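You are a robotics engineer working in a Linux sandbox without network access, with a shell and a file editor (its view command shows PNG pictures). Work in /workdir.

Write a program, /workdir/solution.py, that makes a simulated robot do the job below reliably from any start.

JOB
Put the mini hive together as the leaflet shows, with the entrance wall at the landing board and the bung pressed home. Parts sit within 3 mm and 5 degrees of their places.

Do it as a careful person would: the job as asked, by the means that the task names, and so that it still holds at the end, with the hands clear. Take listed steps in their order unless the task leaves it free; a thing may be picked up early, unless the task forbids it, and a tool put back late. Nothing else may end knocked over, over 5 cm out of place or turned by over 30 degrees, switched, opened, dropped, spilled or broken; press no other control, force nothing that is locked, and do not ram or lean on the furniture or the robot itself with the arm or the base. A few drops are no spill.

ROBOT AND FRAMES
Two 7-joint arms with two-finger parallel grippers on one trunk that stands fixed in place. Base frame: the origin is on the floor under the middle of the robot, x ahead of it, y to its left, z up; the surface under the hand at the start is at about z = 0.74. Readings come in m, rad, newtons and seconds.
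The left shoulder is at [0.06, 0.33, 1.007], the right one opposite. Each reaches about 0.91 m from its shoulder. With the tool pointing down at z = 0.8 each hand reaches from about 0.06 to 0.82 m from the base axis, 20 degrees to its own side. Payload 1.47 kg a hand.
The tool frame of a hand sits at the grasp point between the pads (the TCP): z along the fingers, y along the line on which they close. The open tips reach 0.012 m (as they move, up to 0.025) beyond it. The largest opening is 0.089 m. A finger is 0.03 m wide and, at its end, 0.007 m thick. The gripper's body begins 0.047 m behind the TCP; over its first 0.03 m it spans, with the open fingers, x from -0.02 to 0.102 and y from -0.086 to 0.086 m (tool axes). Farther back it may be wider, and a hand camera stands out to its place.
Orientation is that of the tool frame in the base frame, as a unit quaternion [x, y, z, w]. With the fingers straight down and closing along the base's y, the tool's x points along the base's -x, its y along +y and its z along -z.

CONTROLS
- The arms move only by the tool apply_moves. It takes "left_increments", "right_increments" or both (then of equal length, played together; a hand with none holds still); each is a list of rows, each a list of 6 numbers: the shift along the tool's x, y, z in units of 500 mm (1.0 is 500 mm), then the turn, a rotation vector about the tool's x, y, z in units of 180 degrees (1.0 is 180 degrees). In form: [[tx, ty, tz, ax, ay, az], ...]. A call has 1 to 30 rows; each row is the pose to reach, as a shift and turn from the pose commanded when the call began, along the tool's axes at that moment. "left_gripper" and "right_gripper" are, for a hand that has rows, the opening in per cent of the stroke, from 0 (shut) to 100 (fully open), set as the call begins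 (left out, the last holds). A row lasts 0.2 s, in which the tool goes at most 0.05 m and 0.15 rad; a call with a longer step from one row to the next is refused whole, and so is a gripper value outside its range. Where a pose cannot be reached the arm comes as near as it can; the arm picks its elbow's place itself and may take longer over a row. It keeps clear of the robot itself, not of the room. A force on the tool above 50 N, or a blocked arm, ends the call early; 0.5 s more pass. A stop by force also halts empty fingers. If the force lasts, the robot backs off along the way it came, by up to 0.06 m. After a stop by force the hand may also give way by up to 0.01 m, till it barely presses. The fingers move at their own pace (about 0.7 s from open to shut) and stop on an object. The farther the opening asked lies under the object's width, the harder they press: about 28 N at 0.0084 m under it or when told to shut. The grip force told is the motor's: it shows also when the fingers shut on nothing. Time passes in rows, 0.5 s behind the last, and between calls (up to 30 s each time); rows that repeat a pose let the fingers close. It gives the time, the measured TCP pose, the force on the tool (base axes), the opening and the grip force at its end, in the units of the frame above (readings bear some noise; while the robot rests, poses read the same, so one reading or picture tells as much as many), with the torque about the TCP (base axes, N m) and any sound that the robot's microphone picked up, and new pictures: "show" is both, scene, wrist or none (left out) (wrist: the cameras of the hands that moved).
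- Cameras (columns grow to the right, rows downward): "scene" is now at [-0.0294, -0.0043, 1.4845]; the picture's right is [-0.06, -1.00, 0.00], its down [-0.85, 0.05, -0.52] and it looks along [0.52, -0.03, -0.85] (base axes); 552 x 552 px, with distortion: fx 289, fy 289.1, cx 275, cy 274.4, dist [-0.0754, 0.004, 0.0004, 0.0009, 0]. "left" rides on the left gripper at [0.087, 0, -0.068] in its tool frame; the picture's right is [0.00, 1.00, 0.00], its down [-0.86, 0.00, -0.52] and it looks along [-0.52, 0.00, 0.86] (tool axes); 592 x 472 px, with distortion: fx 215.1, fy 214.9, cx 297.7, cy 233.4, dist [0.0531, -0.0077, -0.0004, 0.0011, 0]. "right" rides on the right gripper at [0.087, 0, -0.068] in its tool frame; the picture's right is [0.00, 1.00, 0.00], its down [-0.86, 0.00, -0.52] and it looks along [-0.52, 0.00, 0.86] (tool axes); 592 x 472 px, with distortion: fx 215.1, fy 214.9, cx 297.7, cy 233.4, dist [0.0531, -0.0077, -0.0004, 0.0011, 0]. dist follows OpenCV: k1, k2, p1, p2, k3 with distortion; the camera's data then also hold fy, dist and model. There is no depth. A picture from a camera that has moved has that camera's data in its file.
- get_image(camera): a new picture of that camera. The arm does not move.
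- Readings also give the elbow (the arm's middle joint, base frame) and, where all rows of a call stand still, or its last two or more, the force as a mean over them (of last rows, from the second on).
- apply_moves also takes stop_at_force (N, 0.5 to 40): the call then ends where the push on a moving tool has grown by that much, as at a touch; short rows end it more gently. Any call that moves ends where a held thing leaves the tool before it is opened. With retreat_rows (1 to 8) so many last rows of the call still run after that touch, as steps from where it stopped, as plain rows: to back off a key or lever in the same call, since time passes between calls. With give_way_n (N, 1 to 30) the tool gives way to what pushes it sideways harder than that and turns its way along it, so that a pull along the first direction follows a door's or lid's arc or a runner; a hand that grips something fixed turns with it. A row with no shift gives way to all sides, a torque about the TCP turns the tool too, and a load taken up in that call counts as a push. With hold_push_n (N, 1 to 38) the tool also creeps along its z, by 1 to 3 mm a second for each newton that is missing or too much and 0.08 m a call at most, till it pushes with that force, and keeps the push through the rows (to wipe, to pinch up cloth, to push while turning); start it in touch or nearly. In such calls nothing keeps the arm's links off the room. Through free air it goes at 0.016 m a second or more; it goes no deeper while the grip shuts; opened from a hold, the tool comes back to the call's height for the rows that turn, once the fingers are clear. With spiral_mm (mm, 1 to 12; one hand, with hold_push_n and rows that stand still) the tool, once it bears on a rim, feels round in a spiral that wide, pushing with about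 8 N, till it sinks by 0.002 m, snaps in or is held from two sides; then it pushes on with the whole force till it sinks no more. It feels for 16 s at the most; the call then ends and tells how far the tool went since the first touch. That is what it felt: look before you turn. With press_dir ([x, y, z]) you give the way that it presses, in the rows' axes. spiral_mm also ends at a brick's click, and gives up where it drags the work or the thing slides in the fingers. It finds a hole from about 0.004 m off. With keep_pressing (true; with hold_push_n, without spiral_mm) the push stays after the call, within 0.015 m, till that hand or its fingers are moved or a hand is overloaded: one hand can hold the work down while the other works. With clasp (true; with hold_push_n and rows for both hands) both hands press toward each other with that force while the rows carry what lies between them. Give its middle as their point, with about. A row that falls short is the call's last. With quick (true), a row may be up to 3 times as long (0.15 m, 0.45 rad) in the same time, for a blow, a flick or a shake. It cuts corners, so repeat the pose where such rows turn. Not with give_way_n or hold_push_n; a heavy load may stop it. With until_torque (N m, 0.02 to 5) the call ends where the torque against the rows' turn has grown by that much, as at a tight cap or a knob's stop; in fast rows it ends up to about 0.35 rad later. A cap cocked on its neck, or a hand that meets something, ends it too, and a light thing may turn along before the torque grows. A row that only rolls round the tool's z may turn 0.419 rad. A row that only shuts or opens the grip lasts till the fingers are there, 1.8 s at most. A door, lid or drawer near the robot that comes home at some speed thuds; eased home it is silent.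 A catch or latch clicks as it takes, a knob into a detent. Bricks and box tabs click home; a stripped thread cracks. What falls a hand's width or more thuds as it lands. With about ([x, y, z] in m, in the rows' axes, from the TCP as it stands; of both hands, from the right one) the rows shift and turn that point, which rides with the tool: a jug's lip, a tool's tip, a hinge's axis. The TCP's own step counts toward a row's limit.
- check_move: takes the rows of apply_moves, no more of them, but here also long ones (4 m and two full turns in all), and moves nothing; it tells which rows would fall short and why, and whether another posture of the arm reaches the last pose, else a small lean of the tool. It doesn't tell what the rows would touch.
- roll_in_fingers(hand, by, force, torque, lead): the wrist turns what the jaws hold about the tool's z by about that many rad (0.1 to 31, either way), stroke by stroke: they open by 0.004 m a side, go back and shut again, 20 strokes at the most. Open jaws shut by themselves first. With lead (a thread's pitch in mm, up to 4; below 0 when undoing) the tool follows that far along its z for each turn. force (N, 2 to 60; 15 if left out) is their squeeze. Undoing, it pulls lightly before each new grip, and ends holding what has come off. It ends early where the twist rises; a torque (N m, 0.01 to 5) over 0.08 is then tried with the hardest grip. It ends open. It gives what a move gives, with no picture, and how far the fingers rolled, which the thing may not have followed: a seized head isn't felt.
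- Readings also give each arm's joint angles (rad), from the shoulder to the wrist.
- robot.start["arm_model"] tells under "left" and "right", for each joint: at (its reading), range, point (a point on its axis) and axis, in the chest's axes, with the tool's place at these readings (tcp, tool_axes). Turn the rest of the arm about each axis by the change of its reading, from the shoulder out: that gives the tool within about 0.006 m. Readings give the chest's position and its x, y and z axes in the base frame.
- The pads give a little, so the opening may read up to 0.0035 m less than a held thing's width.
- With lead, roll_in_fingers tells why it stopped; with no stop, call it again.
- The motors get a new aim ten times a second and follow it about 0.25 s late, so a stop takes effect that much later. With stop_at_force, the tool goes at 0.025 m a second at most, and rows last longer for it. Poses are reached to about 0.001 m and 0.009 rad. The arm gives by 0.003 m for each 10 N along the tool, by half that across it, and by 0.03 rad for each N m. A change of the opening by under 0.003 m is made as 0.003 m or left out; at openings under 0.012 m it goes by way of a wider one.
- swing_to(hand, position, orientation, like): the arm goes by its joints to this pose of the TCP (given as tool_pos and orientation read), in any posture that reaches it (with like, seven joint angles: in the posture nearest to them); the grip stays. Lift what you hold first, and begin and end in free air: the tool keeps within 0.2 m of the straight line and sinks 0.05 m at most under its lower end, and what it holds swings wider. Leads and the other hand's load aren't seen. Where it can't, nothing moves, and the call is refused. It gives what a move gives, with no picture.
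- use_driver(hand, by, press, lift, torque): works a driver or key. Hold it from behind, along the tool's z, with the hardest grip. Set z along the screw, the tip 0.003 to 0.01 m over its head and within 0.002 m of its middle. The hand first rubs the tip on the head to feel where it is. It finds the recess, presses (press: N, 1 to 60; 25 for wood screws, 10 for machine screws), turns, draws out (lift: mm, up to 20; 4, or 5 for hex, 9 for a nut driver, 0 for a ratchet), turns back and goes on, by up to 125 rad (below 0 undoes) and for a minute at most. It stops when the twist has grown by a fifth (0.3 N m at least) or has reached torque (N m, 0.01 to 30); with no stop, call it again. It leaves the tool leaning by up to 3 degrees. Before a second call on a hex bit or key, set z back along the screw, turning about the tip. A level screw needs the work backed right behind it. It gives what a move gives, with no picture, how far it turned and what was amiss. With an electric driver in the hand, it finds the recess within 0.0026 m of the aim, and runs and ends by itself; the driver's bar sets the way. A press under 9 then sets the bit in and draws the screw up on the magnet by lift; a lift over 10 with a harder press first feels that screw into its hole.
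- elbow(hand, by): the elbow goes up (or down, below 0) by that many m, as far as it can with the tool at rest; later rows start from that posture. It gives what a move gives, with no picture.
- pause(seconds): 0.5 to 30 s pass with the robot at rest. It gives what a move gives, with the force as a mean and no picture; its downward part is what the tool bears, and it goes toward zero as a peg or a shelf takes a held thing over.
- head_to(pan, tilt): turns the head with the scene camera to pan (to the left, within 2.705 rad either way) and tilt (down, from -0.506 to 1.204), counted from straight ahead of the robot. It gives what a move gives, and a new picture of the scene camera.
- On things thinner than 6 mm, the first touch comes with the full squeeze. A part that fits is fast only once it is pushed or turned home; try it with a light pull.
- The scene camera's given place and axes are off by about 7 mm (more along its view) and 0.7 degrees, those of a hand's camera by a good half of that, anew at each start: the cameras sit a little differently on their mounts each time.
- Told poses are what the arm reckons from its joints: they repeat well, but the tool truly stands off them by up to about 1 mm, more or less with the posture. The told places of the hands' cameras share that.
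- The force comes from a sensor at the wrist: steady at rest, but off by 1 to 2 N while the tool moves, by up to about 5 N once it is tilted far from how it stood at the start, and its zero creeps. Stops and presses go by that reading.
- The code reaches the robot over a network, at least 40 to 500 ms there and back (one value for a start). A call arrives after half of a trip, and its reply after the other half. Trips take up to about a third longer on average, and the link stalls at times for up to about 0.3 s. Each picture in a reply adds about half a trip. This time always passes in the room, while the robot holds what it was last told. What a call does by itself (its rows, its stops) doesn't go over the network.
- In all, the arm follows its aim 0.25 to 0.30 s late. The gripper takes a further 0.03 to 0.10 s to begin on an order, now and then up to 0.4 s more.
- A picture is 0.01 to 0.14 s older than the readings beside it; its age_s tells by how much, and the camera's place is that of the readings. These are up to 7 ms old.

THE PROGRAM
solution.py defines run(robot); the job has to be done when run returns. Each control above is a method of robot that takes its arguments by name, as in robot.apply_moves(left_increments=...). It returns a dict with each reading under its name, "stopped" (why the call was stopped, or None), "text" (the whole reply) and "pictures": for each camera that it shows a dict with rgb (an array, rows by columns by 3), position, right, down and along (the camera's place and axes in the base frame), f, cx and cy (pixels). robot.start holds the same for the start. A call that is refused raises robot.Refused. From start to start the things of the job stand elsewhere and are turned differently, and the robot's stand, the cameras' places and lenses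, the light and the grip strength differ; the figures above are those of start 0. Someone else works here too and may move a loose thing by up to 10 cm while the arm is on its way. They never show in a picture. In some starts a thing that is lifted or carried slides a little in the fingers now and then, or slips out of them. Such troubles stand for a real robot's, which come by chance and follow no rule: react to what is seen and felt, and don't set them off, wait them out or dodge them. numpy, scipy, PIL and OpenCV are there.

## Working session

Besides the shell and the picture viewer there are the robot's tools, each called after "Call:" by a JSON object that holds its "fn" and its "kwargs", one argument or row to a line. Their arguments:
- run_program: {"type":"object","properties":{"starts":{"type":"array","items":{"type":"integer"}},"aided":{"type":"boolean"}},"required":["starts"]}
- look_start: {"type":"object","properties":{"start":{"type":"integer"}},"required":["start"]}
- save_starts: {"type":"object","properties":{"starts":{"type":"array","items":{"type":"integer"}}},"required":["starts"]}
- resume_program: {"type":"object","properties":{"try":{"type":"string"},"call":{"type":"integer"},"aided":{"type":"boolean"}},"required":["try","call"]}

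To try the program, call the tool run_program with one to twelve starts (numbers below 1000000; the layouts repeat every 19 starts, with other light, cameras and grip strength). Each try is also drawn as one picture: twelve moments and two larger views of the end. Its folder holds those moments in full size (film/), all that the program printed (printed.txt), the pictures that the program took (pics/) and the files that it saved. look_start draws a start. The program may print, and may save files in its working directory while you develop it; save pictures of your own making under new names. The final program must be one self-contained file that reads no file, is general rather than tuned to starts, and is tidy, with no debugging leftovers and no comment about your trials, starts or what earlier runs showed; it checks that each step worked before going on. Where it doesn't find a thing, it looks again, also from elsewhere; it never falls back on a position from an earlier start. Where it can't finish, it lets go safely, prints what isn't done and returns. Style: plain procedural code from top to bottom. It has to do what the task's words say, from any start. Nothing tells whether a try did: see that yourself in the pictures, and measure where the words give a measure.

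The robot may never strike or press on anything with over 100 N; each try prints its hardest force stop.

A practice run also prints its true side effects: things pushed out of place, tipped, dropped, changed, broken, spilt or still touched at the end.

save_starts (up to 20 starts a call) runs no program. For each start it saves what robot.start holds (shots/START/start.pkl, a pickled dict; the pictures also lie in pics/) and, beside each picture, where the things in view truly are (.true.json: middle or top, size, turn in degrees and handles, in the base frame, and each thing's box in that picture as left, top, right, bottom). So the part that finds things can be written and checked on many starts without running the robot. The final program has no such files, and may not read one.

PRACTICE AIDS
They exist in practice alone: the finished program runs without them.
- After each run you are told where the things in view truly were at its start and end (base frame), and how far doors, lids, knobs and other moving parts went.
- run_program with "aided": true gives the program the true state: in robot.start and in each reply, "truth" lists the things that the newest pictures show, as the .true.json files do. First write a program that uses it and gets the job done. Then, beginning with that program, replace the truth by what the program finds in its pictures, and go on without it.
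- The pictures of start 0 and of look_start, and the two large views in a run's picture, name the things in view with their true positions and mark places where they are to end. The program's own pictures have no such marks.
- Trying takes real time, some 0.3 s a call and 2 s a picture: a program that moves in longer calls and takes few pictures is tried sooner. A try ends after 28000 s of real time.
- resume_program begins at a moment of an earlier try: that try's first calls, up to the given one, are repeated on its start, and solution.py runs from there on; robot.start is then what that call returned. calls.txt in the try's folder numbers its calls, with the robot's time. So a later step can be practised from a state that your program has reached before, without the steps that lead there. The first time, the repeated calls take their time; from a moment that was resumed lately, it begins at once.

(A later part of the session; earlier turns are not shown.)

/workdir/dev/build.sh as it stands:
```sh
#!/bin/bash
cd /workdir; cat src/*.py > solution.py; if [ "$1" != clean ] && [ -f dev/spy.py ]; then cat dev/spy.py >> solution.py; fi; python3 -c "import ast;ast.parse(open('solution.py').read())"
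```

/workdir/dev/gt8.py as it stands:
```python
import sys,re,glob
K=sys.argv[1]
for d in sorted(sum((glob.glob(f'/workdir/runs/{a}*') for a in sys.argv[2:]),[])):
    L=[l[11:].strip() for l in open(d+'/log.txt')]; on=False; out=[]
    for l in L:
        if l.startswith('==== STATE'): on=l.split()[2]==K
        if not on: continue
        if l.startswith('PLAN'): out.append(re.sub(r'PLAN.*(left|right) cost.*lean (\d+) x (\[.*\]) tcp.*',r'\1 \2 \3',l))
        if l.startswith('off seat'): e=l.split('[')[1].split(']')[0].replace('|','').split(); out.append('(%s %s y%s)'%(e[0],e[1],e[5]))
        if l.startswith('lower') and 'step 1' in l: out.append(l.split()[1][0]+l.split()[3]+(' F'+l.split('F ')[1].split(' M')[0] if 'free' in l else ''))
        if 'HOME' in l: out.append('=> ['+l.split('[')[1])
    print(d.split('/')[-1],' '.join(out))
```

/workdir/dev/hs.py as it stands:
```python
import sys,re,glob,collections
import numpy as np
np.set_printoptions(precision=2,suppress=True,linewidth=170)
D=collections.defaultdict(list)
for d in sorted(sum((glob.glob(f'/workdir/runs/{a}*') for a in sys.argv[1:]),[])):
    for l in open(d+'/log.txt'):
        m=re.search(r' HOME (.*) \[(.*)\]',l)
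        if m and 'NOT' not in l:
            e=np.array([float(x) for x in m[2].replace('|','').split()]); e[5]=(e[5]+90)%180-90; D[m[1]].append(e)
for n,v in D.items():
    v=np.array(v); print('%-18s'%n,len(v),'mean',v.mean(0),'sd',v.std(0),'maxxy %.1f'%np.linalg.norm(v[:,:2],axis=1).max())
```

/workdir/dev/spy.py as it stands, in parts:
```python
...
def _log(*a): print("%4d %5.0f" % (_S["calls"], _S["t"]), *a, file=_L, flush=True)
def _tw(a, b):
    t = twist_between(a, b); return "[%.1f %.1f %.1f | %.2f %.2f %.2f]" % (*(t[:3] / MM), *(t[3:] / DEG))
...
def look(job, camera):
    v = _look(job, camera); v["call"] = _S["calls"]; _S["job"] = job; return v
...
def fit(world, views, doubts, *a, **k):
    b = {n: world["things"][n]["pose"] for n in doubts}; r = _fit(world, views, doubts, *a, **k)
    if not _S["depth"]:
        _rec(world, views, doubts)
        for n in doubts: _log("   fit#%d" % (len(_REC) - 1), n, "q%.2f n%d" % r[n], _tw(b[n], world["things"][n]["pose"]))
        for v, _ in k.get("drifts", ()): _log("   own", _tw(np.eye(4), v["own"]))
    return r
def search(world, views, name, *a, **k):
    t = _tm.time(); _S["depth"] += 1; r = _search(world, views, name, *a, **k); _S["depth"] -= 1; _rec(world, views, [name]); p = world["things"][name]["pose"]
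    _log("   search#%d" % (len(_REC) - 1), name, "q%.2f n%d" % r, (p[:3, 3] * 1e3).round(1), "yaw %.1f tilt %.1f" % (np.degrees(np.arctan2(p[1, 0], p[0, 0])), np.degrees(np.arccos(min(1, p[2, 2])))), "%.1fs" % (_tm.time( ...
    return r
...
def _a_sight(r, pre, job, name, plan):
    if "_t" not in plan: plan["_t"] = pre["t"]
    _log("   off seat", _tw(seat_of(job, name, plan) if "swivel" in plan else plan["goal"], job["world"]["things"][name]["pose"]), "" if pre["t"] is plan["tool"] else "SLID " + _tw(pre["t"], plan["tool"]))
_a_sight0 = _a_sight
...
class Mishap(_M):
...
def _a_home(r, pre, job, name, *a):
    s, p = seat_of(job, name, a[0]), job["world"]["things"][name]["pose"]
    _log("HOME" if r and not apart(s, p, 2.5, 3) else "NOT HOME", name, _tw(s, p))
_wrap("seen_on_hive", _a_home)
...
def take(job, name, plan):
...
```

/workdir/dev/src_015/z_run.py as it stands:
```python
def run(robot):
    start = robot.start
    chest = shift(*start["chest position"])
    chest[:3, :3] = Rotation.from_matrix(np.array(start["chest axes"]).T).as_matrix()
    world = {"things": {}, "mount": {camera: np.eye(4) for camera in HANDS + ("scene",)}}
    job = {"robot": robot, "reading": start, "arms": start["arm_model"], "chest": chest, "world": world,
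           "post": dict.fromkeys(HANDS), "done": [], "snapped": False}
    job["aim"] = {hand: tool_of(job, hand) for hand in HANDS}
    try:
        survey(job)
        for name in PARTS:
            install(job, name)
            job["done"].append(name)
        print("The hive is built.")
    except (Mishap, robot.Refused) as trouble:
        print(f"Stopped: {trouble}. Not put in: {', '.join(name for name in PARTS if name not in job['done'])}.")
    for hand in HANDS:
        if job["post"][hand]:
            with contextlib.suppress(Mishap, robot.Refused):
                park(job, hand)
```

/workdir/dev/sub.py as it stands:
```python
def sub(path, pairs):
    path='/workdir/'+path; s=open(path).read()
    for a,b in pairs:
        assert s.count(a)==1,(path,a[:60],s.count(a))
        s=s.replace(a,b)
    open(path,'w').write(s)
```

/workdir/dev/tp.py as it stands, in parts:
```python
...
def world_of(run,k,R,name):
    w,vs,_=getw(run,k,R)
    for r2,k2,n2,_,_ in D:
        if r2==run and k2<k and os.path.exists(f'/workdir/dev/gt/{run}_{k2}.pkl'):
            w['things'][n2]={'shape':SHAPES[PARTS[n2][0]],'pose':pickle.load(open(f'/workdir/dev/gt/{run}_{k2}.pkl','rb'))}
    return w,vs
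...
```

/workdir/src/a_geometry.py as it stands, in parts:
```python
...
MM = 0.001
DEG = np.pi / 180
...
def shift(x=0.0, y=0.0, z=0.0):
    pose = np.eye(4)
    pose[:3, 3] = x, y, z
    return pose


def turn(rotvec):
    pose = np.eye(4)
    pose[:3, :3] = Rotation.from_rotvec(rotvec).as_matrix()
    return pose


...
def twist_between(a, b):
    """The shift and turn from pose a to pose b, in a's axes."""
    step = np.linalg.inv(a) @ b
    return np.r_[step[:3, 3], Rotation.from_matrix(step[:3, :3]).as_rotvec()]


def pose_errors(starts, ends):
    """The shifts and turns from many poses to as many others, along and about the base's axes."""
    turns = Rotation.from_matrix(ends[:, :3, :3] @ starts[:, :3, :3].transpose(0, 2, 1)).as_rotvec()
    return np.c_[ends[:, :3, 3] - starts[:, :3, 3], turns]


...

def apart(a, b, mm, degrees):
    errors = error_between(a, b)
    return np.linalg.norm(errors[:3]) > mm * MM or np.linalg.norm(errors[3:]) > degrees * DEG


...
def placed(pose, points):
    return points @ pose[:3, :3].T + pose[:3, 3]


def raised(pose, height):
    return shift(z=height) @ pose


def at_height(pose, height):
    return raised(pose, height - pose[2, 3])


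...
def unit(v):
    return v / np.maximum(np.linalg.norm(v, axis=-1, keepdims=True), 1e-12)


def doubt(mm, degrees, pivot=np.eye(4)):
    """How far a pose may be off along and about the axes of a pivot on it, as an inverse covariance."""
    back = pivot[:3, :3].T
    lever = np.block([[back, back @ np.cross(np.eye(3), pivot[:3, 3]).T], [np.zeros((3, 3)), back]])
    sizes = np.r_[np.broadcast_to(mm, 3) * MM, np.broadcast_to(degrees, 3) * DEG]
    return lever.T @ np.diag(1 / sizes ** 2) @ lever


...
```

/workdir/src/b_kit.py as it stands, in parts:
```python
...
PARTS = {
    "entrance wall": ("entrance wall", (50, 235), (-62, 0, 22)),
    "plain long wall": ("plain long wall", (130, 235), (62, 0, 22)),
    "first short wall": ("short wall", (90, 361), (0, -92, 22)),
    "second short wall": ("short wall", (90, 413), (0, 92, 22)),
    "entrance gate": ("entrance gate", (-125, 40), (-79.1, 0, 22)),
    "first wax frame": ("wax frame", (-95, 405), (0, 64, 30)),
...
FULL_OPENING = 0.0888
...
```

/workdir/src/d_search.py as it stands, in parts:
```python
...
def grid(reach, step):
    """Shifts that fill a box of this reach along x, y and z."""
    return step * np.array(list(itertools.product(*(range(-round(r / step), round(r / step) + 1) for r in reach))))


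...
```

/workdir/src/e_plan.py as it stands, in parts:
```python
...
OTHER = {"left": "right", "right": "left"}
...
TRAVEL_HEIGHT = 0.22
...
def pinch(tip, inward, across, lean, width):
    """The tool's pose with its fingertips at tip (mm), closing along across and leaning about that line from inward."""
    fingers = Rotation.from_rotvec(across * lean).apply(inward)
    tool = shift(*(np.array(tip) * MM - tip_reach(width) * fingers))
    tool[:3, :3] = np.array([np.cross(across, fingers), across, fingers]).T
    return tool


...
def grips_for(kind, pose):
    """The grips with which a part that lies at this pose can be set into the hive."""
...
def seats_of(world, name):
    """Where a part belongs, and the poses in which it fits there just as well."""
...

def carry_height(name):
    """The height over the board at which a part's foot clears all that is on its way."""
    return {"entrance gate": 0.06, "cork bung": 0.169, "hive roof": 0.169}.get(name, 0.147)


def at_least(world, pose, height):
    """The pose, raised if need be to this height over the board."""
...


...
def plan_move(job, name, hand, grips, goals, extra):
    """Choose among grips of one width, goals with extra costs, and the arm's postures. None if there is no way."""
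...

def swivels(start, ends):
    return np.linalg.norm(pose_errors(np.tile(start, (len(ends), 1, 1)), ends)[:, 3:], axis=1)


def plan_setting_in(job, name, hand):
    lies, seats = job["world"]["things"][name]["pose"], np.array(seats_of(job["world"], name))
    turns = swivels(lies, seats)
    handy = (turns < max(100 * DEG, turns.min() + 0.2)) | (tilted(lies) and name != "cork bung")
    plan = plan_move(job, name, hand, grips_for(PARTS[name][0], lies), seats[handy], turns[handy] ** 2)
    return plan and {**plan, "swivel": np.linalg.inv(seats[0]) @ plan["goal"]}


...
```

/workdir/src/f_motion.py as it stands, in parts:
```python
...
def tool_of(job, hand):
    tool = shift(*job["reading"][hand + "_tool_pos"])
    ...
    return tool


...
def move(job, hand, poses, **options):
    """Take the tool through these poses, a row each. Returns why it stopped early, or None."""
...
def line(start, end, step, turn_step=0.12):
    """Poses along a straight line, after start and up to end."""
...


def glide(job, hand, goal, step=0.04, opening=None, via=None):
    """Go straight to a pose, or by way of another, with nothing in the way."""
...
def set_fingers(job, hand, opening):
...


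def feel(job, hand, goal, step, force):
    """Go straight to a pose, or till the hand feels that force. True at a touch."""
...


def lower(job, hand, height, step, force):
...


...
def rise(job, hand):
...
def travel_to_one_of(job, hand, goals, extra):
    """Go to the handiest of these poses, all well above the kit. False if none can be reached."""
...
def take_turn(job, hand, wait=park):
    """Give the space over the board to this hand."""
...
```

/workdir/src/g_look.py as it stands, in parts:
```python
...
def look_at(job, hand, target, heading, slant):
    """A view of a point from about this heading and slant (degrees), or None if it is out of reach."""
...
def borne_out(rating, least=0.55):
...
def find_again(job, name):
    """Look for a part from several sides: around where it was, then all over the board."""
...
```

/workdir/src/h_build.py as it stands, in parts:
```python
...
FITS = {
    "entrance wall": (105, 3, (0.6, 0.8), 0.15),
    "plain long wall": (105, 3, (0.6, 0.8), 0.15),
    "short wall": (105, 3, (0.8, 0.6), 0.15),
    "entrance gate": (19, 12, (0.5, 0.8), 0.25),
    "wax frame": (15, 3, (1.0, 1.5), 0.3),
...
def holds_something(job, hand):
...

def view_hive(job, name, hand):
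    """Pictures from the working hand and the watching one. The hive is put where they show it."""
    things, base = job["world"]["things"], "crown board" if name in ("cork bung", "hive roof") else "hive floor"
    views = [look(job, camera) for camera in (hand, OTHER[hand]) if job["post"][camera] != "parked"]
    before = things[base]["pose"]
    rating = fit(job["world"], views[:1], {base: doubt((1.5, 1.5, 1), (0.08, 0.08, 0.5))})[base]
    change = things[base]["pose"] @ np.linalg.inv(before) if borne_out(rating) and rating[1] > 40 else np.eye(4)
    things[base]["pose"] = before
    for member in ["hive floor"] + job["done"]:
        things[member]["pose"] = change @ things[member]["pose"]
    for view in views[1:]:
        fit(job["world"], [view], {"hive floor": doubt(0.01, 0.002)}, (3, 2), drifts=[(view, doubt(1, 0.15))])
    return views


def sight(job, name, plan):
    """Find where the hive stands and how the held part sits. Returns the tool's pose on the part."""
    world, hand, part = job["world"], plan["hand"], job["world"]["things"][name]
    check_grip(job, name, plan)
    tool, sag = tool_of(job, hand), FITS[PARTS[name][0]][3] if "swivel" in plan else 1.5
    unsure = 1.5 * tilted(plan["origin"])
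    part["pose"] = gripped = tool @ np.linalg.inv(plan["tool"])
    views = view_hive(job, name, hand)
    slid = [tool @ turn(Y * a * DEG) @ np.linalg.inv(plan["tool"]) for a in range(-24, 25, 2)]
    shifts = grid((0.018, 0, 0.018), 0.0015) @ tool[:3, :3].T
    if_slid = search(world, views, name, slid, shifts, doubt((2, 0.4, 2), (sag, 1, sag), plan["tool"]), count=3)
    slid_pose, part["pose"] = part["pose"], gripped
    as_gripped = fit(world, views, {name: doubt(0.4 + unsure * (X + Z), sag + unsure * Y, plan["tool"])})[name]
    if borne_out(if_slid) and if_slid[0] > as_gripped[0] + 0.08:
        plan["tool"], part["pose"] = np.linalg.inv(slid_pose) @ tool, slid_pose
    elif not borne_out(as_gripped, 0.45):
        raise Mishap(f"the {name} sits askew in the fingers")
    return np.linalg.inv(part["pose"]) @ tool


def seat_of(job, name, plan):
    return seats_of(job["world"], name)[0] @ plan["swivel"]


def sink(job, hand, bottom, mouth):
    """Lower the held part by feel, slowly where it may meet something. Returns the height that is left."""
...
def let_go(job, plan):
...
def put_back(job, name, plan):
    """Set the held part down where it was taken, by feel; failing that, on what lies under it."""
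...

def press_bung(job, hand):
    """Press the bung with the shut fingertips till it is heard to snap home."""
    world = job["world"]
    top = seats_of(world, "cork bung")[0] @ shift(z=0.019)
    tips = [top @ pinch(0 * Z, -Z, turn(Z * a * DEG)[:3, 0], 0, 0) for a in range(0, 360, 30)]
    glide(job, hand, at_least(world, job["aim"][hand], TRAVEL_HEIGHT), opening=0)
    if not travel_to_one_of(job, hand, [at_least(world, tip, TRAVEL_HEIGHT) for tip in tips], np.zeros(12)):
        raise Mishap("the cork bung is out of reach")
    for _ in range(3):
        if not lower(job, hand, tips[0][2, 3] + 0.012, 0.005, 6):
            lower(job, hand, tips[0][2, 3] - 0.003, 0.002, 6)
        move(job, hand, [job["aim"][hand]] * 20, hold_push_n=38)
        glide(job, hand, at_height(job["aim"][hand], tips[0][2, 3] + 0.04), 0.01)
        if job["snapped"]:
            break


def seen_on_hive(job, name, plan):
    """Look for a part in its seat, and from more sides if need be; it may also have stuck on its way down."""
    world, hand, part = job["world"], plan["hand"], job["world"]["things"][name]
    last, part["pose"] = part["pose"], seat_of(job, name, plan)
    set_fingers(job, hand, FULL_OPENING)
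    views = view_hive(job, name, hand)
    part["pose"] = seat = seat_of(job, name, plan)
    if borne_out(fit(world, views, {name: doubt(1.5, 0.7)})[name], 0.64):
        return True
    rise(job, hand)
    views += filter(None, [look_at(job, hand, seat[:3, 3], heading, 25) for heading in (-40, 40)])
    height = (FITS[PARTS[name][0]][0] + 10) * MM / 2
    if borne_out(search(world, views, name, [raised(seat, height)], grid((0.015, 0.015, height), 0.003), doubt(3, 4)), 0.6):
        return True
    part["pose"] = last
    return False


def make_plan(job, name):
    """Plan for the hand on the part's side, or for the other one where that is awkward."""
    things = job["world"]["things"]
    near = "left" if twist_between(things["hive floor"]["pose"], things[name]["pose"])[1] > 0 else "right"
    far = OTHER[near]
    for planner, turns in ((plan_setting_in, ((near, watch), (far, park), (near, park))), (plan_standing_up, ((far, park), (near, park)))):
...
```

```bash
cd /workdir; python3 dev/hs.py 018; python3 dev/acc.py 018; python3 dev/gt8.py 4 018; sed -n '/==== STATE 10/,$p' runs/018_start23/log.txt | cut -c1-200
```

```text
entrance wall      12 mean [ 0.62  0.22  0.31  0.26 -0.18 -0.03] sd [0.21 0.24 0.16 0.14 0.09 0.04] maxxy 1.1
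plain long wall    12 mean [ 0.31  0.12  0.18  0.27 -0.26 -0.01] sd [0.31 0.45 0.26 0.17 0.18 0.08] maxxy 1.1
first short wall   12 mean [-0.3   0.13  0.12  0.16 -0.01  0.11] sd [0.28 0.4  0.35 0.26 0.12 0.12] maxxy 0.9
second short wall  12 mean [-0.14 -0.16  0.21  0.03  0.29  0.04] sd [0.17 0.32 0.15 0.15 0.19 0.13] maxxy 1.1
entrance gate      12 mean [ 0.38 -0.13  0.57  0.02 -0.37 -0.18] sd [0.22 0.32 0.15 0.09 0.36 0.14] maxxy 1.0
first wax frame    12 mean [-0.03 -0.02  0.42  0.2  -0.02 -0.04] sd [0.48 0.28 0.13 0.14 0.12 0.16] maxxy 1.1
second wax frame   12 mean [-0.19  0.48  0.41  0.17  0.01 -0.07] sd [0.45 0.52 0.13 0.19 0.08 0.2 ] maxxy 1.2
third wax frame    12 mean [-0.32  0.15  0.34  0.17  0.01 -0.03] sd [0.4  0.43 0.13 0.14 0.12 0.1 ] maxxy 1.3
fourth wax frame   12 mean [-0.59  0.22  0.38  0.12  0.07  0.13] sd [0.67 0.38 0.15 0.09 0.12 0.13] maxxy 1.6
frame feeder       12 mean [-0.38  0.17  0.2   0.06  0.08  0.04] sd [0.69 0.18 0.14 0.12 0.1  0.16] maxxy 1.4
crown board        12 mean [-0.03  0.03 -0.39 -0.02  0.05  0.13] sd [0.54 0.51 0.22 0.18 0.26 0.14] maxxy 1.1
cork bung          11 mean [ 0.26 -0.13  0.75 -0.11  0.15  0.01] sd [0.39 0.43 0.37 0.48 0.34 0.01] maxxy 0.9
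hive roof          12 mean [-0.12 -0.18  0.47 -0.07  0.12  0.06] sd [0.47 0.82 0.23 0.16 0.16 0.14] maxxy 1.7
018_start1 13 board[1.9 1.  0.5] bung[1.9 1.  0.5] roof[0.9 0.  0. ] worst 2.2
018_start20 13 board[-1.1 -1.   0.5] bung[-1.1 -1.   0.5] roof[-1.1  0.   0. ] worst 1.6
018_start23 13 board[2.9 2.  0.5] bung[2.9 2.  0.5] roof[0.9 1.  0. ] worst 3.6
018_start24 13 board[1.9 1.  0.5] bung[1.9 1.  0.5] roof[0.9 0.  0. ] worst 2.3
018_start27 13 board[1.9 0.  0.5] bung[1.9 0.  0.5] roof[-0.1 -1.   0. ] worst 2.0
018_start29 13 board[-0.1  0.   0.5] bung[-0.1  0.   0.5] roof[-1.1  0.   0. ] worst 2.1
018_start3 13 board[0.9 1.  0.5] bung[0.9 1.  0.5] roof[-0.1  0.   0. ] worst 1.4
018_start31 13 board[ 1.9 -1.   0.5] bung[ 1.9 -1.   0.5] roof[1.9 0.  0. ] worst 2.2
018_start33 13 board[1.9 1.  0.5] bung[1.9 1.  0.5] roof[ 1.9 -2.   0. ] worst 2.8
018_start35 13 board[1.9 1.  0.5] bung[1.9 1.  0.5] roof[0.9 0.  0. ] worst 2.2
018_start37 13 board[-0.1  0.   0.5] bung[-0.1  0.   0.5] roof[ 0.9 -1.   0. ] worst 1.5
018_start7 13 board[1.9 0.  0.5] bung[1.9 0.  0.5] roof[0.9 0.  0. ] worst 2.0
entrance wall    12 mean [-0.1  0.4  0.   0.   0. ] sd [0.  0.5 0.  0.  0. ] max [0.1 1.  0.  0.  0. ]
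plain long wall  12 mean [-0.2  0.3  0.   0.   0. ] sd [0.3 0.5 0.  0.  0. ] max [1.1 1.  0.  0.  0. ]
short wall       24 mean [-0.2 -0.1  0.   0.   0. ] sd [0.6 0.7 0.  0.  0. ] max [1.1 1.  0.  0.  0. ]
entrance gate    12 mean [-0.3 -0.3  0.5 -0.1  0. ] sd [0.4 0.6 0.  0.3 0. ] max [1.  1.  0.5 1.  0. ]
wax frame        48 mean [-0.1  0.8  0.5 -0.   0. ] sd [0.6 0.6 0.  0.2 0. ] max [1.1 2.  0.5 1.  0. ]
frame feeder     12 mean [-0.3  0.1  0.5  0.   0. ] sd [0.6 0.3 0.  0.  0. ] max [1.1 1.  0.5 0.  0. ]
crown board      12 mean [ 1.3  0.4  0.5 -0.1  0. ] sd [1.1 0.9 0.  0.3 0. ] max [2.9 2.  0.5 1.  0. ]
cork bung        12 mean [ 1.3  0.4  0.5 27.   0. ] sd [ 1.1  0.9  0.  50.9  0. ] max [ 2.9  2.   0.5 81.   0. ]
hive roof        12 mean [ 0.6 -0.2  0.   0.   0. ] sd [0.9 0.7 0.  0.  0. ] max [1.9 2.  0.  0.  0. ]
018_start1 left 22 [-0.9 -0.  -0.4] (-13.4 0.1 y-0.25) (-0.2 -0.2 y-0.25) T5.2 (-0.9 0.0 y0.19) T5.2 (-0.5 -0.4 y-0.16) f-0.1 F[0.3, -0.1, -0.2] T4.7 => [0.6 -0.1 0.8 | -0.05 0.79 -0.12]
018_start20 left 22 [-0.9 -0.  -0.4] (-13.6 0.1 y-0.04) (0.0 -0.5 y-0.05) f-0.1 F[-0.4, 0.1, -0.5] T5.1 => [0.2 -0.5 0.7 | -0.20 -0.55 -0.12]
018_start23 left 22 [-0.9 -0.  -0.4] (-14.1 0.5 y-0.13) (0.5 0.6 y-0.17) T4.7 (-0.7 0.0 y0.28) f0.2 F[0.1, -0.2, 0.0] T4.7 => [0.4 -0.4 0.6 | -0.04 -0.39 -0.06]
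018_start24 left 22 [-0.9 -0.  -0.4] (-13.8 -0.3 y0.30) (0.1 0.1 y0.26) f-0.5 F[0.3, -1.1, -0.4] T4.7 => [0.9 -0.4 0.3 | 0.08 -0.31 0.03]
018_start27 left 22 [-0.9 -0.  -0.4] (-13.4 -0.4 y-0.11) (0.1 0.3 y-0.08) T5.9 (-0.9 0.0 y0.01) f0.1 F[2.6, -0.8, 0.9] T5.1 => [0.4 -0.3 0.5 | 0.05 -0.53 -0.27]
018_start29 left 22 [-0.9 -0.  -0.4] (-15.4 0.4 y-0.25) (-0.2 -0.2 y-0.26) f-0.1 F[1.5, 0.1, 0.5] T4.4 => [0.4 -0.1 0.6 | 0.02 -0.50 -0.18]
018_start3 left 22 [-0.9 -0.  -0.4] (-12.4 0.4 y-0.06) (-0.2 0.8 y-0.04) T5.6 (-0.4 -0.4 y-0.07) T3.8 (0.2 -0.8 y0.07) T4.4 (0.8 -0.2 y0.08) T5.5 (-0.9 0.0 y0.03) T4.6 (-0.4 1.1 y0.08) T5.2 (-0.0 -1.3 y0.15) f0.6 F[2.1, -1.2, 1.6] T4.6 => [0.4 0.6 0.7 | -0.01 -0.60 -0.36]
018_start31 left 22 [-0.9  0.  -0.4] (-14.0 0.2 y-0.20) (0.2 -1.0 y-0.23) T4.9 (-0.2 -1.3 y-0.26) f0.5 F[-0.2, 0.3, -0.2] T4.9 => [0.0 -0.1 0.7 | -0.03 -0.33 -0.11]
018_start33 left 22 [-0.9 -0.  -0.4] (-13.7 -1.6 y-0.06) (-0.9 -0.6 y-0.13) T5.1 (-0.3 0.3 y-0.16) T3.7 (-0.2 -0.1 y0.15) T4.0 (1.1 -0.3 y0.22) T5.5 (-0.9 0.1 y-0.14) T5.1 (0.8 1.5 y-0.13) T4.8 (-0.2 -1.4 y-0.08) f0.2 F[0.7, -2.5, 1.2] f4.7 F[0.2, -0.2, 5.4] => [0.4 0.4 0.6 | 0.11 -0.50 -0.46]
018_start35 left 22 [-0.9 -0.  -0.4] (-14.2 1.0 y-0.23) (-0.6 -0.1 y-0.27) f-0.3 F[0.9, 0.3, -1.0] T4.6 => [0.2 -0.4 0.3 | 0.02 -0.45 0.01]
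018_start37 left 22 [-0.9 -0.  -0.4] (-14.1 0.8 y0.44) (0.7 -0.5 y0.30) f0.8 F[4.1, -0.1, 0.9] T5.4 => [0.4 -0.1 0.5 | 0.05 -0.53 -0.17]
018_start7 left 22 [-0.9 -0.  -0.4] (-13.4 -0.1 y-0.16) (-0.8 0.4 y-0.15) T4.6 (0.4 -0.3 y-0.16) f-0.2 F[2.0, -0.3, 0.8] T5.2 => [0.2 -0.2 0.6 | 0.20 -0.48 -0.31]
 341   522 ==== STATE 10 crown board
 345   530    fingers 0.0 -> 0.0 F [0.2, 0.2, -0.4]
 345   530 WATCH left watching [-260.9 234.2 299.1 | -11.50 164.42 -20.91] [ 0.2 -0.2  0.3  2.3  0.2  0.8 -2.7]
 345   530 PLAN crown board right cost 1.1 lean 0 x [1. 0. 0.] tcp [ 0. 49. 34.]
 348   537    fit#148 crown board q0.96 n211 [-0.7 0.6 -0.1 | -0.03 -0.01 -0.03]
 349   539    fingers 28.0 -> 27.5 F [-0.9, -0.1, 0.2]
 351   540    fit#149 crown board q0.92 n344 [-0.1 -0.6 0.4 | -0.09 -0.02 -0.03]
 353   544    lower free left -0.2 step 5 F [-0.8, -0.3, 0.6] M [0.03, -0.15, 0.02]
 354   545    fingers 0.0 -> 13.9 F [-0.8, -0.3, 0.4]
 359   551    fit#150 hive floor q0.85 n146 [0.3 0.1 -0.5 | 0.00 -0.06 0.15]
 359   551    fit#151 hive floor q0.85 n236 [0.0 -0.0 -0.0 | 0.00 0.00 0.00]
 359   551    own [0.2 0.2 -0.6 | 0.01 -0.06 -0.05]
 359   551    search#152 crown board q0.85 n643 [ 640.6 -148.8  898.2] yaw 0.1 tilt 0.3 1.8s
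 359   551    fit#153 crown board q0.85 n643 [-0.3 -0.2 0.4 | -0.12 0.10 -0.00]
 359   551    off seat [0.1 0.2 20.8 | -0.14 -0.22 -0.03] 
 361   554    lower free left -0.3 step 5 F [-0.9, -0.1, -1.2] M [0.06, -0.16, 0.02]
 363   554    fit#154 hive floor q0.86 n145 [0.2 0.0 -0.0 | 0.00 -0.04 -0.05]
 363   554    fit#155 hive floor q0.86 n213 [0.0 -0.0 -0.0 | 0.00 0.00 0.00]
 363   554    own [0.4 0.3 -0.5 | -0.01 -0.09 -0.01]
 363   554    search#156 crown board q0.78 n633 [ 641.4 -148.7  883.1] yaw 0.1 tilt 0.3 0.6s
 363   554    fit#157 crown board q0.82 n626 [-0.2 -0.0 0.3 | 0.04 0.05 -0.01]
 363   554    off seat [0.8 0.3 5.8 | -0.09 -0.23 0.02] 
 365   559    lower TOUCH left 5.2 step 1 F [-0.2, -0.1, 0.8] M [0.11, 0.01, 0.02]
 366   560    fingers 18.5 -> 18.4 F [-0.8, -0.1, 0.3]
 370   563    fit#158 hive floor q0.82 n109 [-0.0 0.3 0.0 | 0.01 -0.03 0.09]
 370   563    fit#159 hive floor q0.87 n205 [0.0 -0.0 -0.0 | 0.00 0.00 0.00]
 370   563    own [0.3 0.3 -0.8 | -0.03 -0.05 -0.04]
 370   563    fit#160 crown board q0.79 n584 [0.9 0.3 -0.6 | 0.24 0.06 -0.06]
 370   563 HOME crown board [0.9 0.3 -0.6 | 0.24 0.06 -0.06]
 370   563 ==== STATE 11 cork bung
 371   564 PLAN cork bung right cost 2.8 lean 0 x [ 0.7 -0.7 -0. ] tcp [ 0.  0. 32.]
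 373   571    fit#161 cork bung q0.71 n43 [-0.5 0.3 0.6 | 0.30 -0.02 0.00]
 374   573    fingers 50.0 -> 50.0 F [-0.8, -0.3, 0.3]
 376   574    fit#162 cork bung q0.86 n74 [0.0 -0.7 -0.0 | -0.28 0.90 -0.01]
 378   578    lower free left -0.0 step 5 F [-1.2, 0.1, 0.2] M [-0.02, -0.2, 0.02]
 379   579    fingers 0.0 -> 35.7 F [-1.0, 0.0, 0.2]
 384   584    fit#163 crown board q0.89 n323 [0.3 0.6 -0.7 | 0.01 -0.04 -0.05]
 384   584    fit#164 hive floor q0.88 n195 [0.0 -0.0 -0.0 | 0.00 0.00 0.00]
 384   584    own [0.7 0.4 -0.5 | -0.06 -0.02 0.04]
 384   584    search#165 cork bung q0.75 n112 [ 642.  -148.9  918.2] yaw 0.0 tilt 1.1 0.7s
 384   584    fit#166 cork bung q0.77 n113 [0.3 0.2 0.1 | -0.14 -0.35 -0.03]
 384   584    off seat [-0.1 -0.6 40.4 | -0.40 -0.08 -0.13] 
 386   588    lower free left 0.3 step 5 F [-0.8, 0.2, 0.2] M [-0.04, -0.14, 0.03]
 388   588    fit#167 crown board q0.90 n351 [-0.1 -0.3 0.4 | -0.04 -0.04 0.02]
 388   588    fit#168 hive floor q0.87 n197 [0.0 -0.0 -0.0 | 0.00 0.00 0.00]
 388   588    own [0.4 0.5 -0.6 | -0.07 -0.04 0.01]
 388   588    search#169 cork bung q0.73 n110 [ 641.  -147.8  889.8] yaw -0.1 tilt 0.2 0.7s
 388   588    fit#170 cork bung q0.74 n112 [0.0 0.4 -0.0 | 0.17 -0.13 -0.07]
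 388   588    off seat [-0.7 0.6 11.8 | 0.48 0.59 -0.19] 
 397   600    lower TOUCH left 1.9 step 1 F [-0.9, 0.0, 0.4] M [0.0, -0.16, 0.02]
 398   601    lower TOUCH left 6.0 step 1 F [-1.0, -0.2, 0.9] M [0.01, -0.16, 0.03]
 399   603    lower TOUCH left 5.9 step 1 F [-1.3, 0.2, 0.9] M [-0.05, -0.14, 0.02]
 400   605    lower TOUCH left 5.9 step 1 F [-1.2, 0.2, 1.0] M [-0.04, -0.17, 0.02]
 401   606    fingers 40.5 -> 40.5 F [-1.0, 0.3, 0.3]
 405   612    lower free left -0.0 step 5 F [-0.8, 0.1, 0.3] M [-0.01, -0.13, 0.02]
 406   615    lower TOUCH left 4.8 step 2 F [-0.8, 0.1, 1.0] M [-0.05, -0.13, 0.03]
 407   619    TEXT heard: snap
 412   624    fit#171 crown board q0.91 n362 [1.4 1.5 -0.5 | 0.00 -0.00 0.12]
 412   624    fit#172 hive floor q0.88 n195 [-0.0 -0.0 -0.0 | 0.00 0.00 0.00]
 412   624    own [1.0 0.5 -0.2 | -0.10 0.08 -0.05]
 412   624    fit#173 cork bung q0.72 n102 [0.7 -0.0 0.7 | 0.15 0.31 0.00]
 412   624 HOME cork bung [0.7 -0.0 0.7 | 0.15 0.31 0.00]
 412   624 ==== STATE 12 hive roof
 413   625 PLAN hive roof right cost 0.4 lean 1 x [ 0. -1.  0.] tcp [ 0.  0. 92.]
 415   629    fit#174 hive roof q0.93 n226 [0.3 0.5 0.7 | -0.02 0.07 -0.12]
 416   631    fingers 30.0 -> 30.3 F [-1.0, -0.1, 0.3]
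 418   632    fit#175 hive roof q0.88 n290 [-0.7 -0.0 0.3 | -0.03 0.24 0.02]
 420   636    lower free left 0.2 step 5 F [-0.9, 0.0, -0.2] M [0.0, -0.16, 0.03]
 421   637    fingers 0.0 -> 16.0 F [-0.5, 0.2, 0.9]
 426   643    fit#176 crown board q0.00 n0 [0.0 0.0 0.0 | 0.00 -0.00 0.00]
 426   643    fit#177 hive floor q0.88 n195 [-0.0 -0.0 -0.0 | 0.00 0.00 -0.00]
 426   643    own [0.9 0.5 -0.1 | -0.09 0.08 -0.06]
 426   643    search#178 hive roof q0.71 n516 [ 641.7 -146.4  918.9] yaw 0.3 tilt 0.5 0.5s
 426   643    fit#179 hive roof q0.71 n516 [-0.0 -0.0 0.1 | -0.07 -0.19 -0.16]
 426   643    off seat [-0.3 0.5 53.9 | -0.23 -0.25 0.06] 
 428   647    lower free left -0.0 step 5 F [-0.7, 0.2, -3.5] M [-0.03, -0.13, 0.03]
 430   647    fit#180 crown board q0.00 n0 [0.0 0.0 0.0 | 0.00 -0.00 0.00]
 430   647    fit#181 hive floor q0.87 n195 [-0.0 -0.0 -0.0 | 0.00 0.00 0.00]
 430   647    own [0.9 0.5 -0.2 | -0.11 0.08 -0.03]
 430   647    search#182 hive roof q0.72 n541 [ 642.5 -147.2  891.9] yaw 0.3 tilt 0.6 1.0s
 430   647    fit#183 hive roof q0.72 n541 [0.0 -0.2 -0.0 | -0.17 -0.26 -0.08]
 430   647    off seat [0.5 -0.3 26.9 | -0.32 -0.32 0.06] 
 432   652    lower free left -0.3 step 1 F [-0.5, 0.0, -3.1] M [0.0, -0.1, 0.04]
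 433   654    lower free left 0.0 step 4 F [-0.7, -0.5, -3.7] M [-0.06, -0.13, -0.01]
 434   656    lower TOUCH left 4.7 step 1 F [-0.3, 0.0, -1.4] M [-0.16, -0.1, 0.03]
 435   657    fingers 20.5 -> 20.7 F [-0.7, 0.2, 0.1]
 439   661    fit#184 crown board q0.00 n0 [0.0 0.0 0.0 | 0.00 -0.00 0.00]
 439   661    fit#185 hive floor q0.87 n159 [-0.0 -0.0 -0.0 | 0.00 -0.00 0.00]
 439   661    own [0.8 0.9 -0.3 | -0.10 0.07 -0.00]
 439   661    fit#186 hive roof q0.77 n553 [0.2 -0.0 0.3 | -0.12 -0.12 -0.05]
 439   661 HOME hive roof [0.2 -0.0 0.3 | -0.12 -0.12 -0.05]
 442   670 real 968 s, cpu 75 s
```

```bash
cd /workdir; cp -r src dev/src_018; cat > /tmp/e1.py <<'EOF'
import sys; sys.path.insert(0,'/workdir/dev')
from sub import sub
sub('src/b_kit.py',[('(-79.1, 0, 22)','(-78.7, 0, 22)')])
sub('src/e_plan.py',[
('''def carry_height(name):''','''def seat_near(world, name, pose):
    seats = np.array(seats_of(world, name))
    return seats[swivels(pose, seats).argmin()]


def carry_height(name):'''),
('''def swivels(start, ends):
    return np.linalg.norm(pose_errors(np.tile(start, (len(ends), 1, 1)), ends)[:, 3:], axis=1)


''',''),
('''    plan = plan_move(job, name, hand, grips_for(PARTS[name][0], lies), seats[handy], turns[handy] ** 2)
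    return plan and {**plan, "swivel": np.linalg.inv(seats[0]) @ plan["goal"]}
''','''    return plan_move(job, name, hand, grips_for(PARTS[name][0], lies), seats[handy], turns[handy] ** 2)
'''),
])
sub('src/a_geometry.py',[
('''def apart(a, b''','''def swivels(start, ends):
    """The angles by which many poses are turned from one."""
    return np.linalg.norm(pose_errors(np.tile(start, (len(ends), 1, 1)), ends)[:, 3:], axis=1)


def apart(a, b'''),
])
s=open('/workdir/src/h_build.py').read()
a=s.index('def view_hive'); b=s.index('def sight(')
s=s[:a]+'''def view_hive(job, name, hand):
    """Pictures from the working hand and the watching one. The hive is put where they show it."""
    world, things = job["world"], job["world"]["things"]
    views = [look(job, camera) for camera in (hand, OTHER[hand]) if job["post"][camera] != "parked"]
    before = things["hive floor"]["pose"]
    rating = fit(world, views[:1], {"hive floor": doubt((1.5, 1.5, 1), (0.08, 0.08, 0.5))})["hive floor"]
    change = things["hive floor"]["pose"] @ np.linalg.inv(before) if borne_out(rating) and rating[1] > 40 else np.eye(4)
    things["hive floor"]["pose"] = before
    for member in ["hive floor"] + job["done"]:
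        things[member]["pose"] = change @ things[member]["pose"]
    for view in views[1:]:
        fit(world, [view], {"hive floor": doubt(0.01, 0.002)}, (3, 2), drifts=[(view, doubt(1, 0.15))])
    if name == "cork bung":
        fit(world, views, {"crown board": doubt((1.5, 1.5, 0.7), (0.08, 0.08, 0.5))})
    return views


'''+s[b:]
a=s.index('def press_bung')
s=s[:a]+'''def press_bung(job, hand):
    """Press the bung with the shut fingertips till it is heard to snap home."""
    world = job["world"]
    top = seats_of(world, "cork bung")[0] @ shift(z=0.019)
    tips = [top @ pinch(0 * Z, -Z, turn(Z * a * DEG)[:3, 0], 0, 0) for a in range(0, 360, 30)]
    glide(job, hand, at_least(world, job["aim"][hand], TRAVEL_HEIGHT), opening=0)
    if not travel_to_one_of(job, hand, [at_least(world, tip, TRAVEL_HEIGHT) for tip in tips], np.zeros(12)):
        raise Mishap("the cork bung is out of reach")
    tip = at_height(job["aim"][hand], tips[0][2, 3])
    # Under load the arm yields away from its shoulder. Pressing a little toward it keeps the crown board still.
    shoulder = placed(job["chest"], np.array(job["arms"][hand]["point"][0]))
    way = unit(0.27 * unit((shoulder - tip[:3, 3]) * (1, 1, 0)) - Z)
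    for _ in range(3):
        if not feel(job, hand, raised(tip, 0.012), 0.005, 6):
            lower(job, hand, tip[2, 3] - 0.003, 0.002, 6)
        move(job, hand, [job["aim"][hand]] * 20, hold_push_n=38, press_dir=(way @ tip[:3, :3]).tolist())
        move(job, hand, line(job["aim"][hand], shift(*-0.05 * way) @ job["aim"][hand], 0.01))
        glide(job, hand, raised(tip, 0.04), 0.01)
        if job["snapped"]:
            break


def seen_on_hive(job, name, hand):
    """Look for a part in its seat, and from more sides if need be; it may also have stuck on its way down."""
    world, part = job["world"], job["world"]["things"][name]
    last = part["pose"]
    part["pose"] = seat_near(world, name, last)
    set_fingers(job, hand, FULL_OPENING)
    views = view_hive(job, name, hand)
    part["pose"] = seat = seat_near(world, name, last)
    if borne_out(fit(world, views, {name: doubt(1.5, 0.7)})[name], 0.64):
        return True
    rise(job, hand)
    views += filter(None, [look_at(job, hand, seat[:3, 3], heading, 25) for heading in (-40, 40)])
    height = (FITS[PARTS[name][0]][0] + 10) * MM / 2
    if borne_out(search(world, views, name, [raised(seat, height)], grid((0.015, 0.015, height), 0.003), doubt(3, 4)), 0.6):
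        return True
    part["pose"] = last
    return False


def is_within(world, name, mm, degrees):
    pose = world["things"][name]["pose"]
    return not apart(seat_near(world, name, pose), pose, mm, degrees)


def make_plan(job, name):
    """Plan for the hand on the part's side, or for the other one where that is awkward."""
    things = job["world"]["things"]
    near = "left" if twist_between(things["hive floor"]["pose"], things[name]["pose"])[1] > 0 else "right"
    far = OTHER[near]
    for planner, turns in ((plan_setting_in, ((near, watch), (far, park), (near, park))), (plan_standing_up, ((far, park), (near, park)))):
        costs = {}
        for hand, wait in turns:
            take_turn(job, hand, wait)
            plan = planner(job, name, hand)
            costs[hand] = plan["cost"] if plan else np.inf
            if costs[hand] < 9:
                break
        else:
            if costs[far] < costs[near]:
                take_turn(job, far)
                plan = planner(job, name, far)
        if plan:
            return {**plan, "to hive": planner is plan_setting_in}
    raise Mishap(f"the {name} is out of reach")


def carry_out(job, name, plan):
    """Take a part to its goal and let go of it. After a mishap, put it back, or note where it was lost."""
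    hand, part = plan["hand"], job["world"]["things"][name]
    try:
        take(job, name, plan)
        (set_in if plan["to hive"] else stand_up)(job, name, plan)
        let_go(job, plan)
        if name == "cork bung" and plan["to hive"]:
            press_bung(job, hand)
    except Mishap as mishap:
        print(f"Starting over: {mishap}.")
        if "origin" in plan and holds_something(job, hand):
            put_back(job, name, plan)
        elif "origin" in plan:
            part["pose"] = tool_of(job, hand) @ np.linalg.inv(plan["tool"])
        let_go(job, plan)


def install(job, name):
    """Put one part in its place. Where that goes wrong, find the part again and start over."""
    world, part = job["world"], job["world"]["things"][name]
    for attempt in range(8):
        plan, job["snapped"] = make_plan(job, name), False
        carry_out(job, name, plan)
        at_hive = np.linalg.norm((seats_of(world, name)[0] - part["pose"])[:2, 3]) < 0.04
        seen = at_hive and seen_on_hive(job, name, plan["hand"])
        unguided = name in ("crown board", "hive roof") and attempt < 3
        if job["snapped"] or (seen and is_within(world, name, 1.9 if unguided else 2.5, 3)):
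            return
        if not seen:
            find_again(job, name)
    raise Mishap(f"the {name} could not be put in")


'''
s=s.replace('''FITS[PARTS[name][0]][3] if "swivel" in plan else 1.5''','''FITS[PARTS[name][0]][3] if plan["to hive"] else 1.5''')
s=s.replace('''def seat_of(job, name, plan):
    return seats_of(job["world"], name)[0] @ plan["swivel"]


''','')
s=s.replace('seat_of(job, name, plan)','seat_near(world, name, plan["goal"])')
open('/workdir/src/h_build.py','w').write(s)
sub('src/z_run.py',[('''            job["done"].append(name)
''','''            job["done"].append(name)
            if name == "cork bung" and not is_within(world, "crown board", 2.1, 3):
                job["done"].remove("crown board")
                install(job, "crown board")
                job["done"].append("crown board")
''')])
sub('dev/spy.py',[('seat_of(job, name, plan) if "swivel" in plan else plan["goal"]','seat_near(job["world"], name, plan["goal"]) if plan["to hive"] else plan["goal"]'),
('''    s, p = seat_of(job, name, a[0]), job["world"]["things"][name]["pose"]
''','''    p = job["world"]["things"][name]["pose"]; s = seat_near(job["world"], name, p)
    if name == "cork bung": c = job["world"]["things"]["crown board"]["pose"]; _log("   crown after press", _tw(seat_near(job["world"], "crown board", c), c))
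''')])
EOF
python3 /tmp/e1.py; grep -n "seat_of\|swivel\"" src/*.py dev/spy.py; grep -n "seat_near" src/*.py
```

```text
src/e_plan.py:232:def seat_near(world, name, pose):
src/h_build.py:128:    above = at_least(world, seat_near(world, name, plan["goal"]) @ stand_off, carry_height(name)) @ plan["tool"]
src/h_build.py:132:    glide(job, hand, at_least(world, seat_near(world, name, plan["goal"]), carry_height(name)) @ grip)
src/h_build.py:134:        hover = (seat_near(world, name, plan["goal"]) @ grip)[2, 3] + mouth + 0.006
src/h_build.py:140:        goal = seat_near(world, name, plan["goal"]) @ shift(*np.multiply(trial, play) * MM) @ grip
src/h_build.py:207:    part["pose"] = seat_near(world, name, last)
src/h_build.py:210:    part["pose"] = seat = seat_near(world, name, last)
src/h_build.py:224:    return not apart(seat_near(world, name, pose), pose, mm, degrees)
```

```bash
cd /workdir; cat > /tmp/e2.py <<'EOF'
import sys; sys.path.insert(0,'/workdir/dev')
from sub import sub
sub('src/h_build.py',[('''        unguided = name in ("crown board", "hive roof") and attempt < 3
        if job["snapped"] or (seen and is_within(world, name, 1.9 if unguided else 2.5, 3)):
            return
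''','''        allowed = 1.9 if name in ("crown board", "hive roof") and attempt < 3 else 2.5
        if job["snapped"] if name == "cork bung" else seen and is_within(world, name, allowed, 3):
            return
''')])
sub('src/z_run.py',[('''                job["done"].remove("crown board")
                install(job, "crown board")
                job["done"].append("crown board")
''','''                install(job, "crown board")
''')])
EOF
python3 /tmp/e2.py; dev/build.sh
```

```text
(no output)
```

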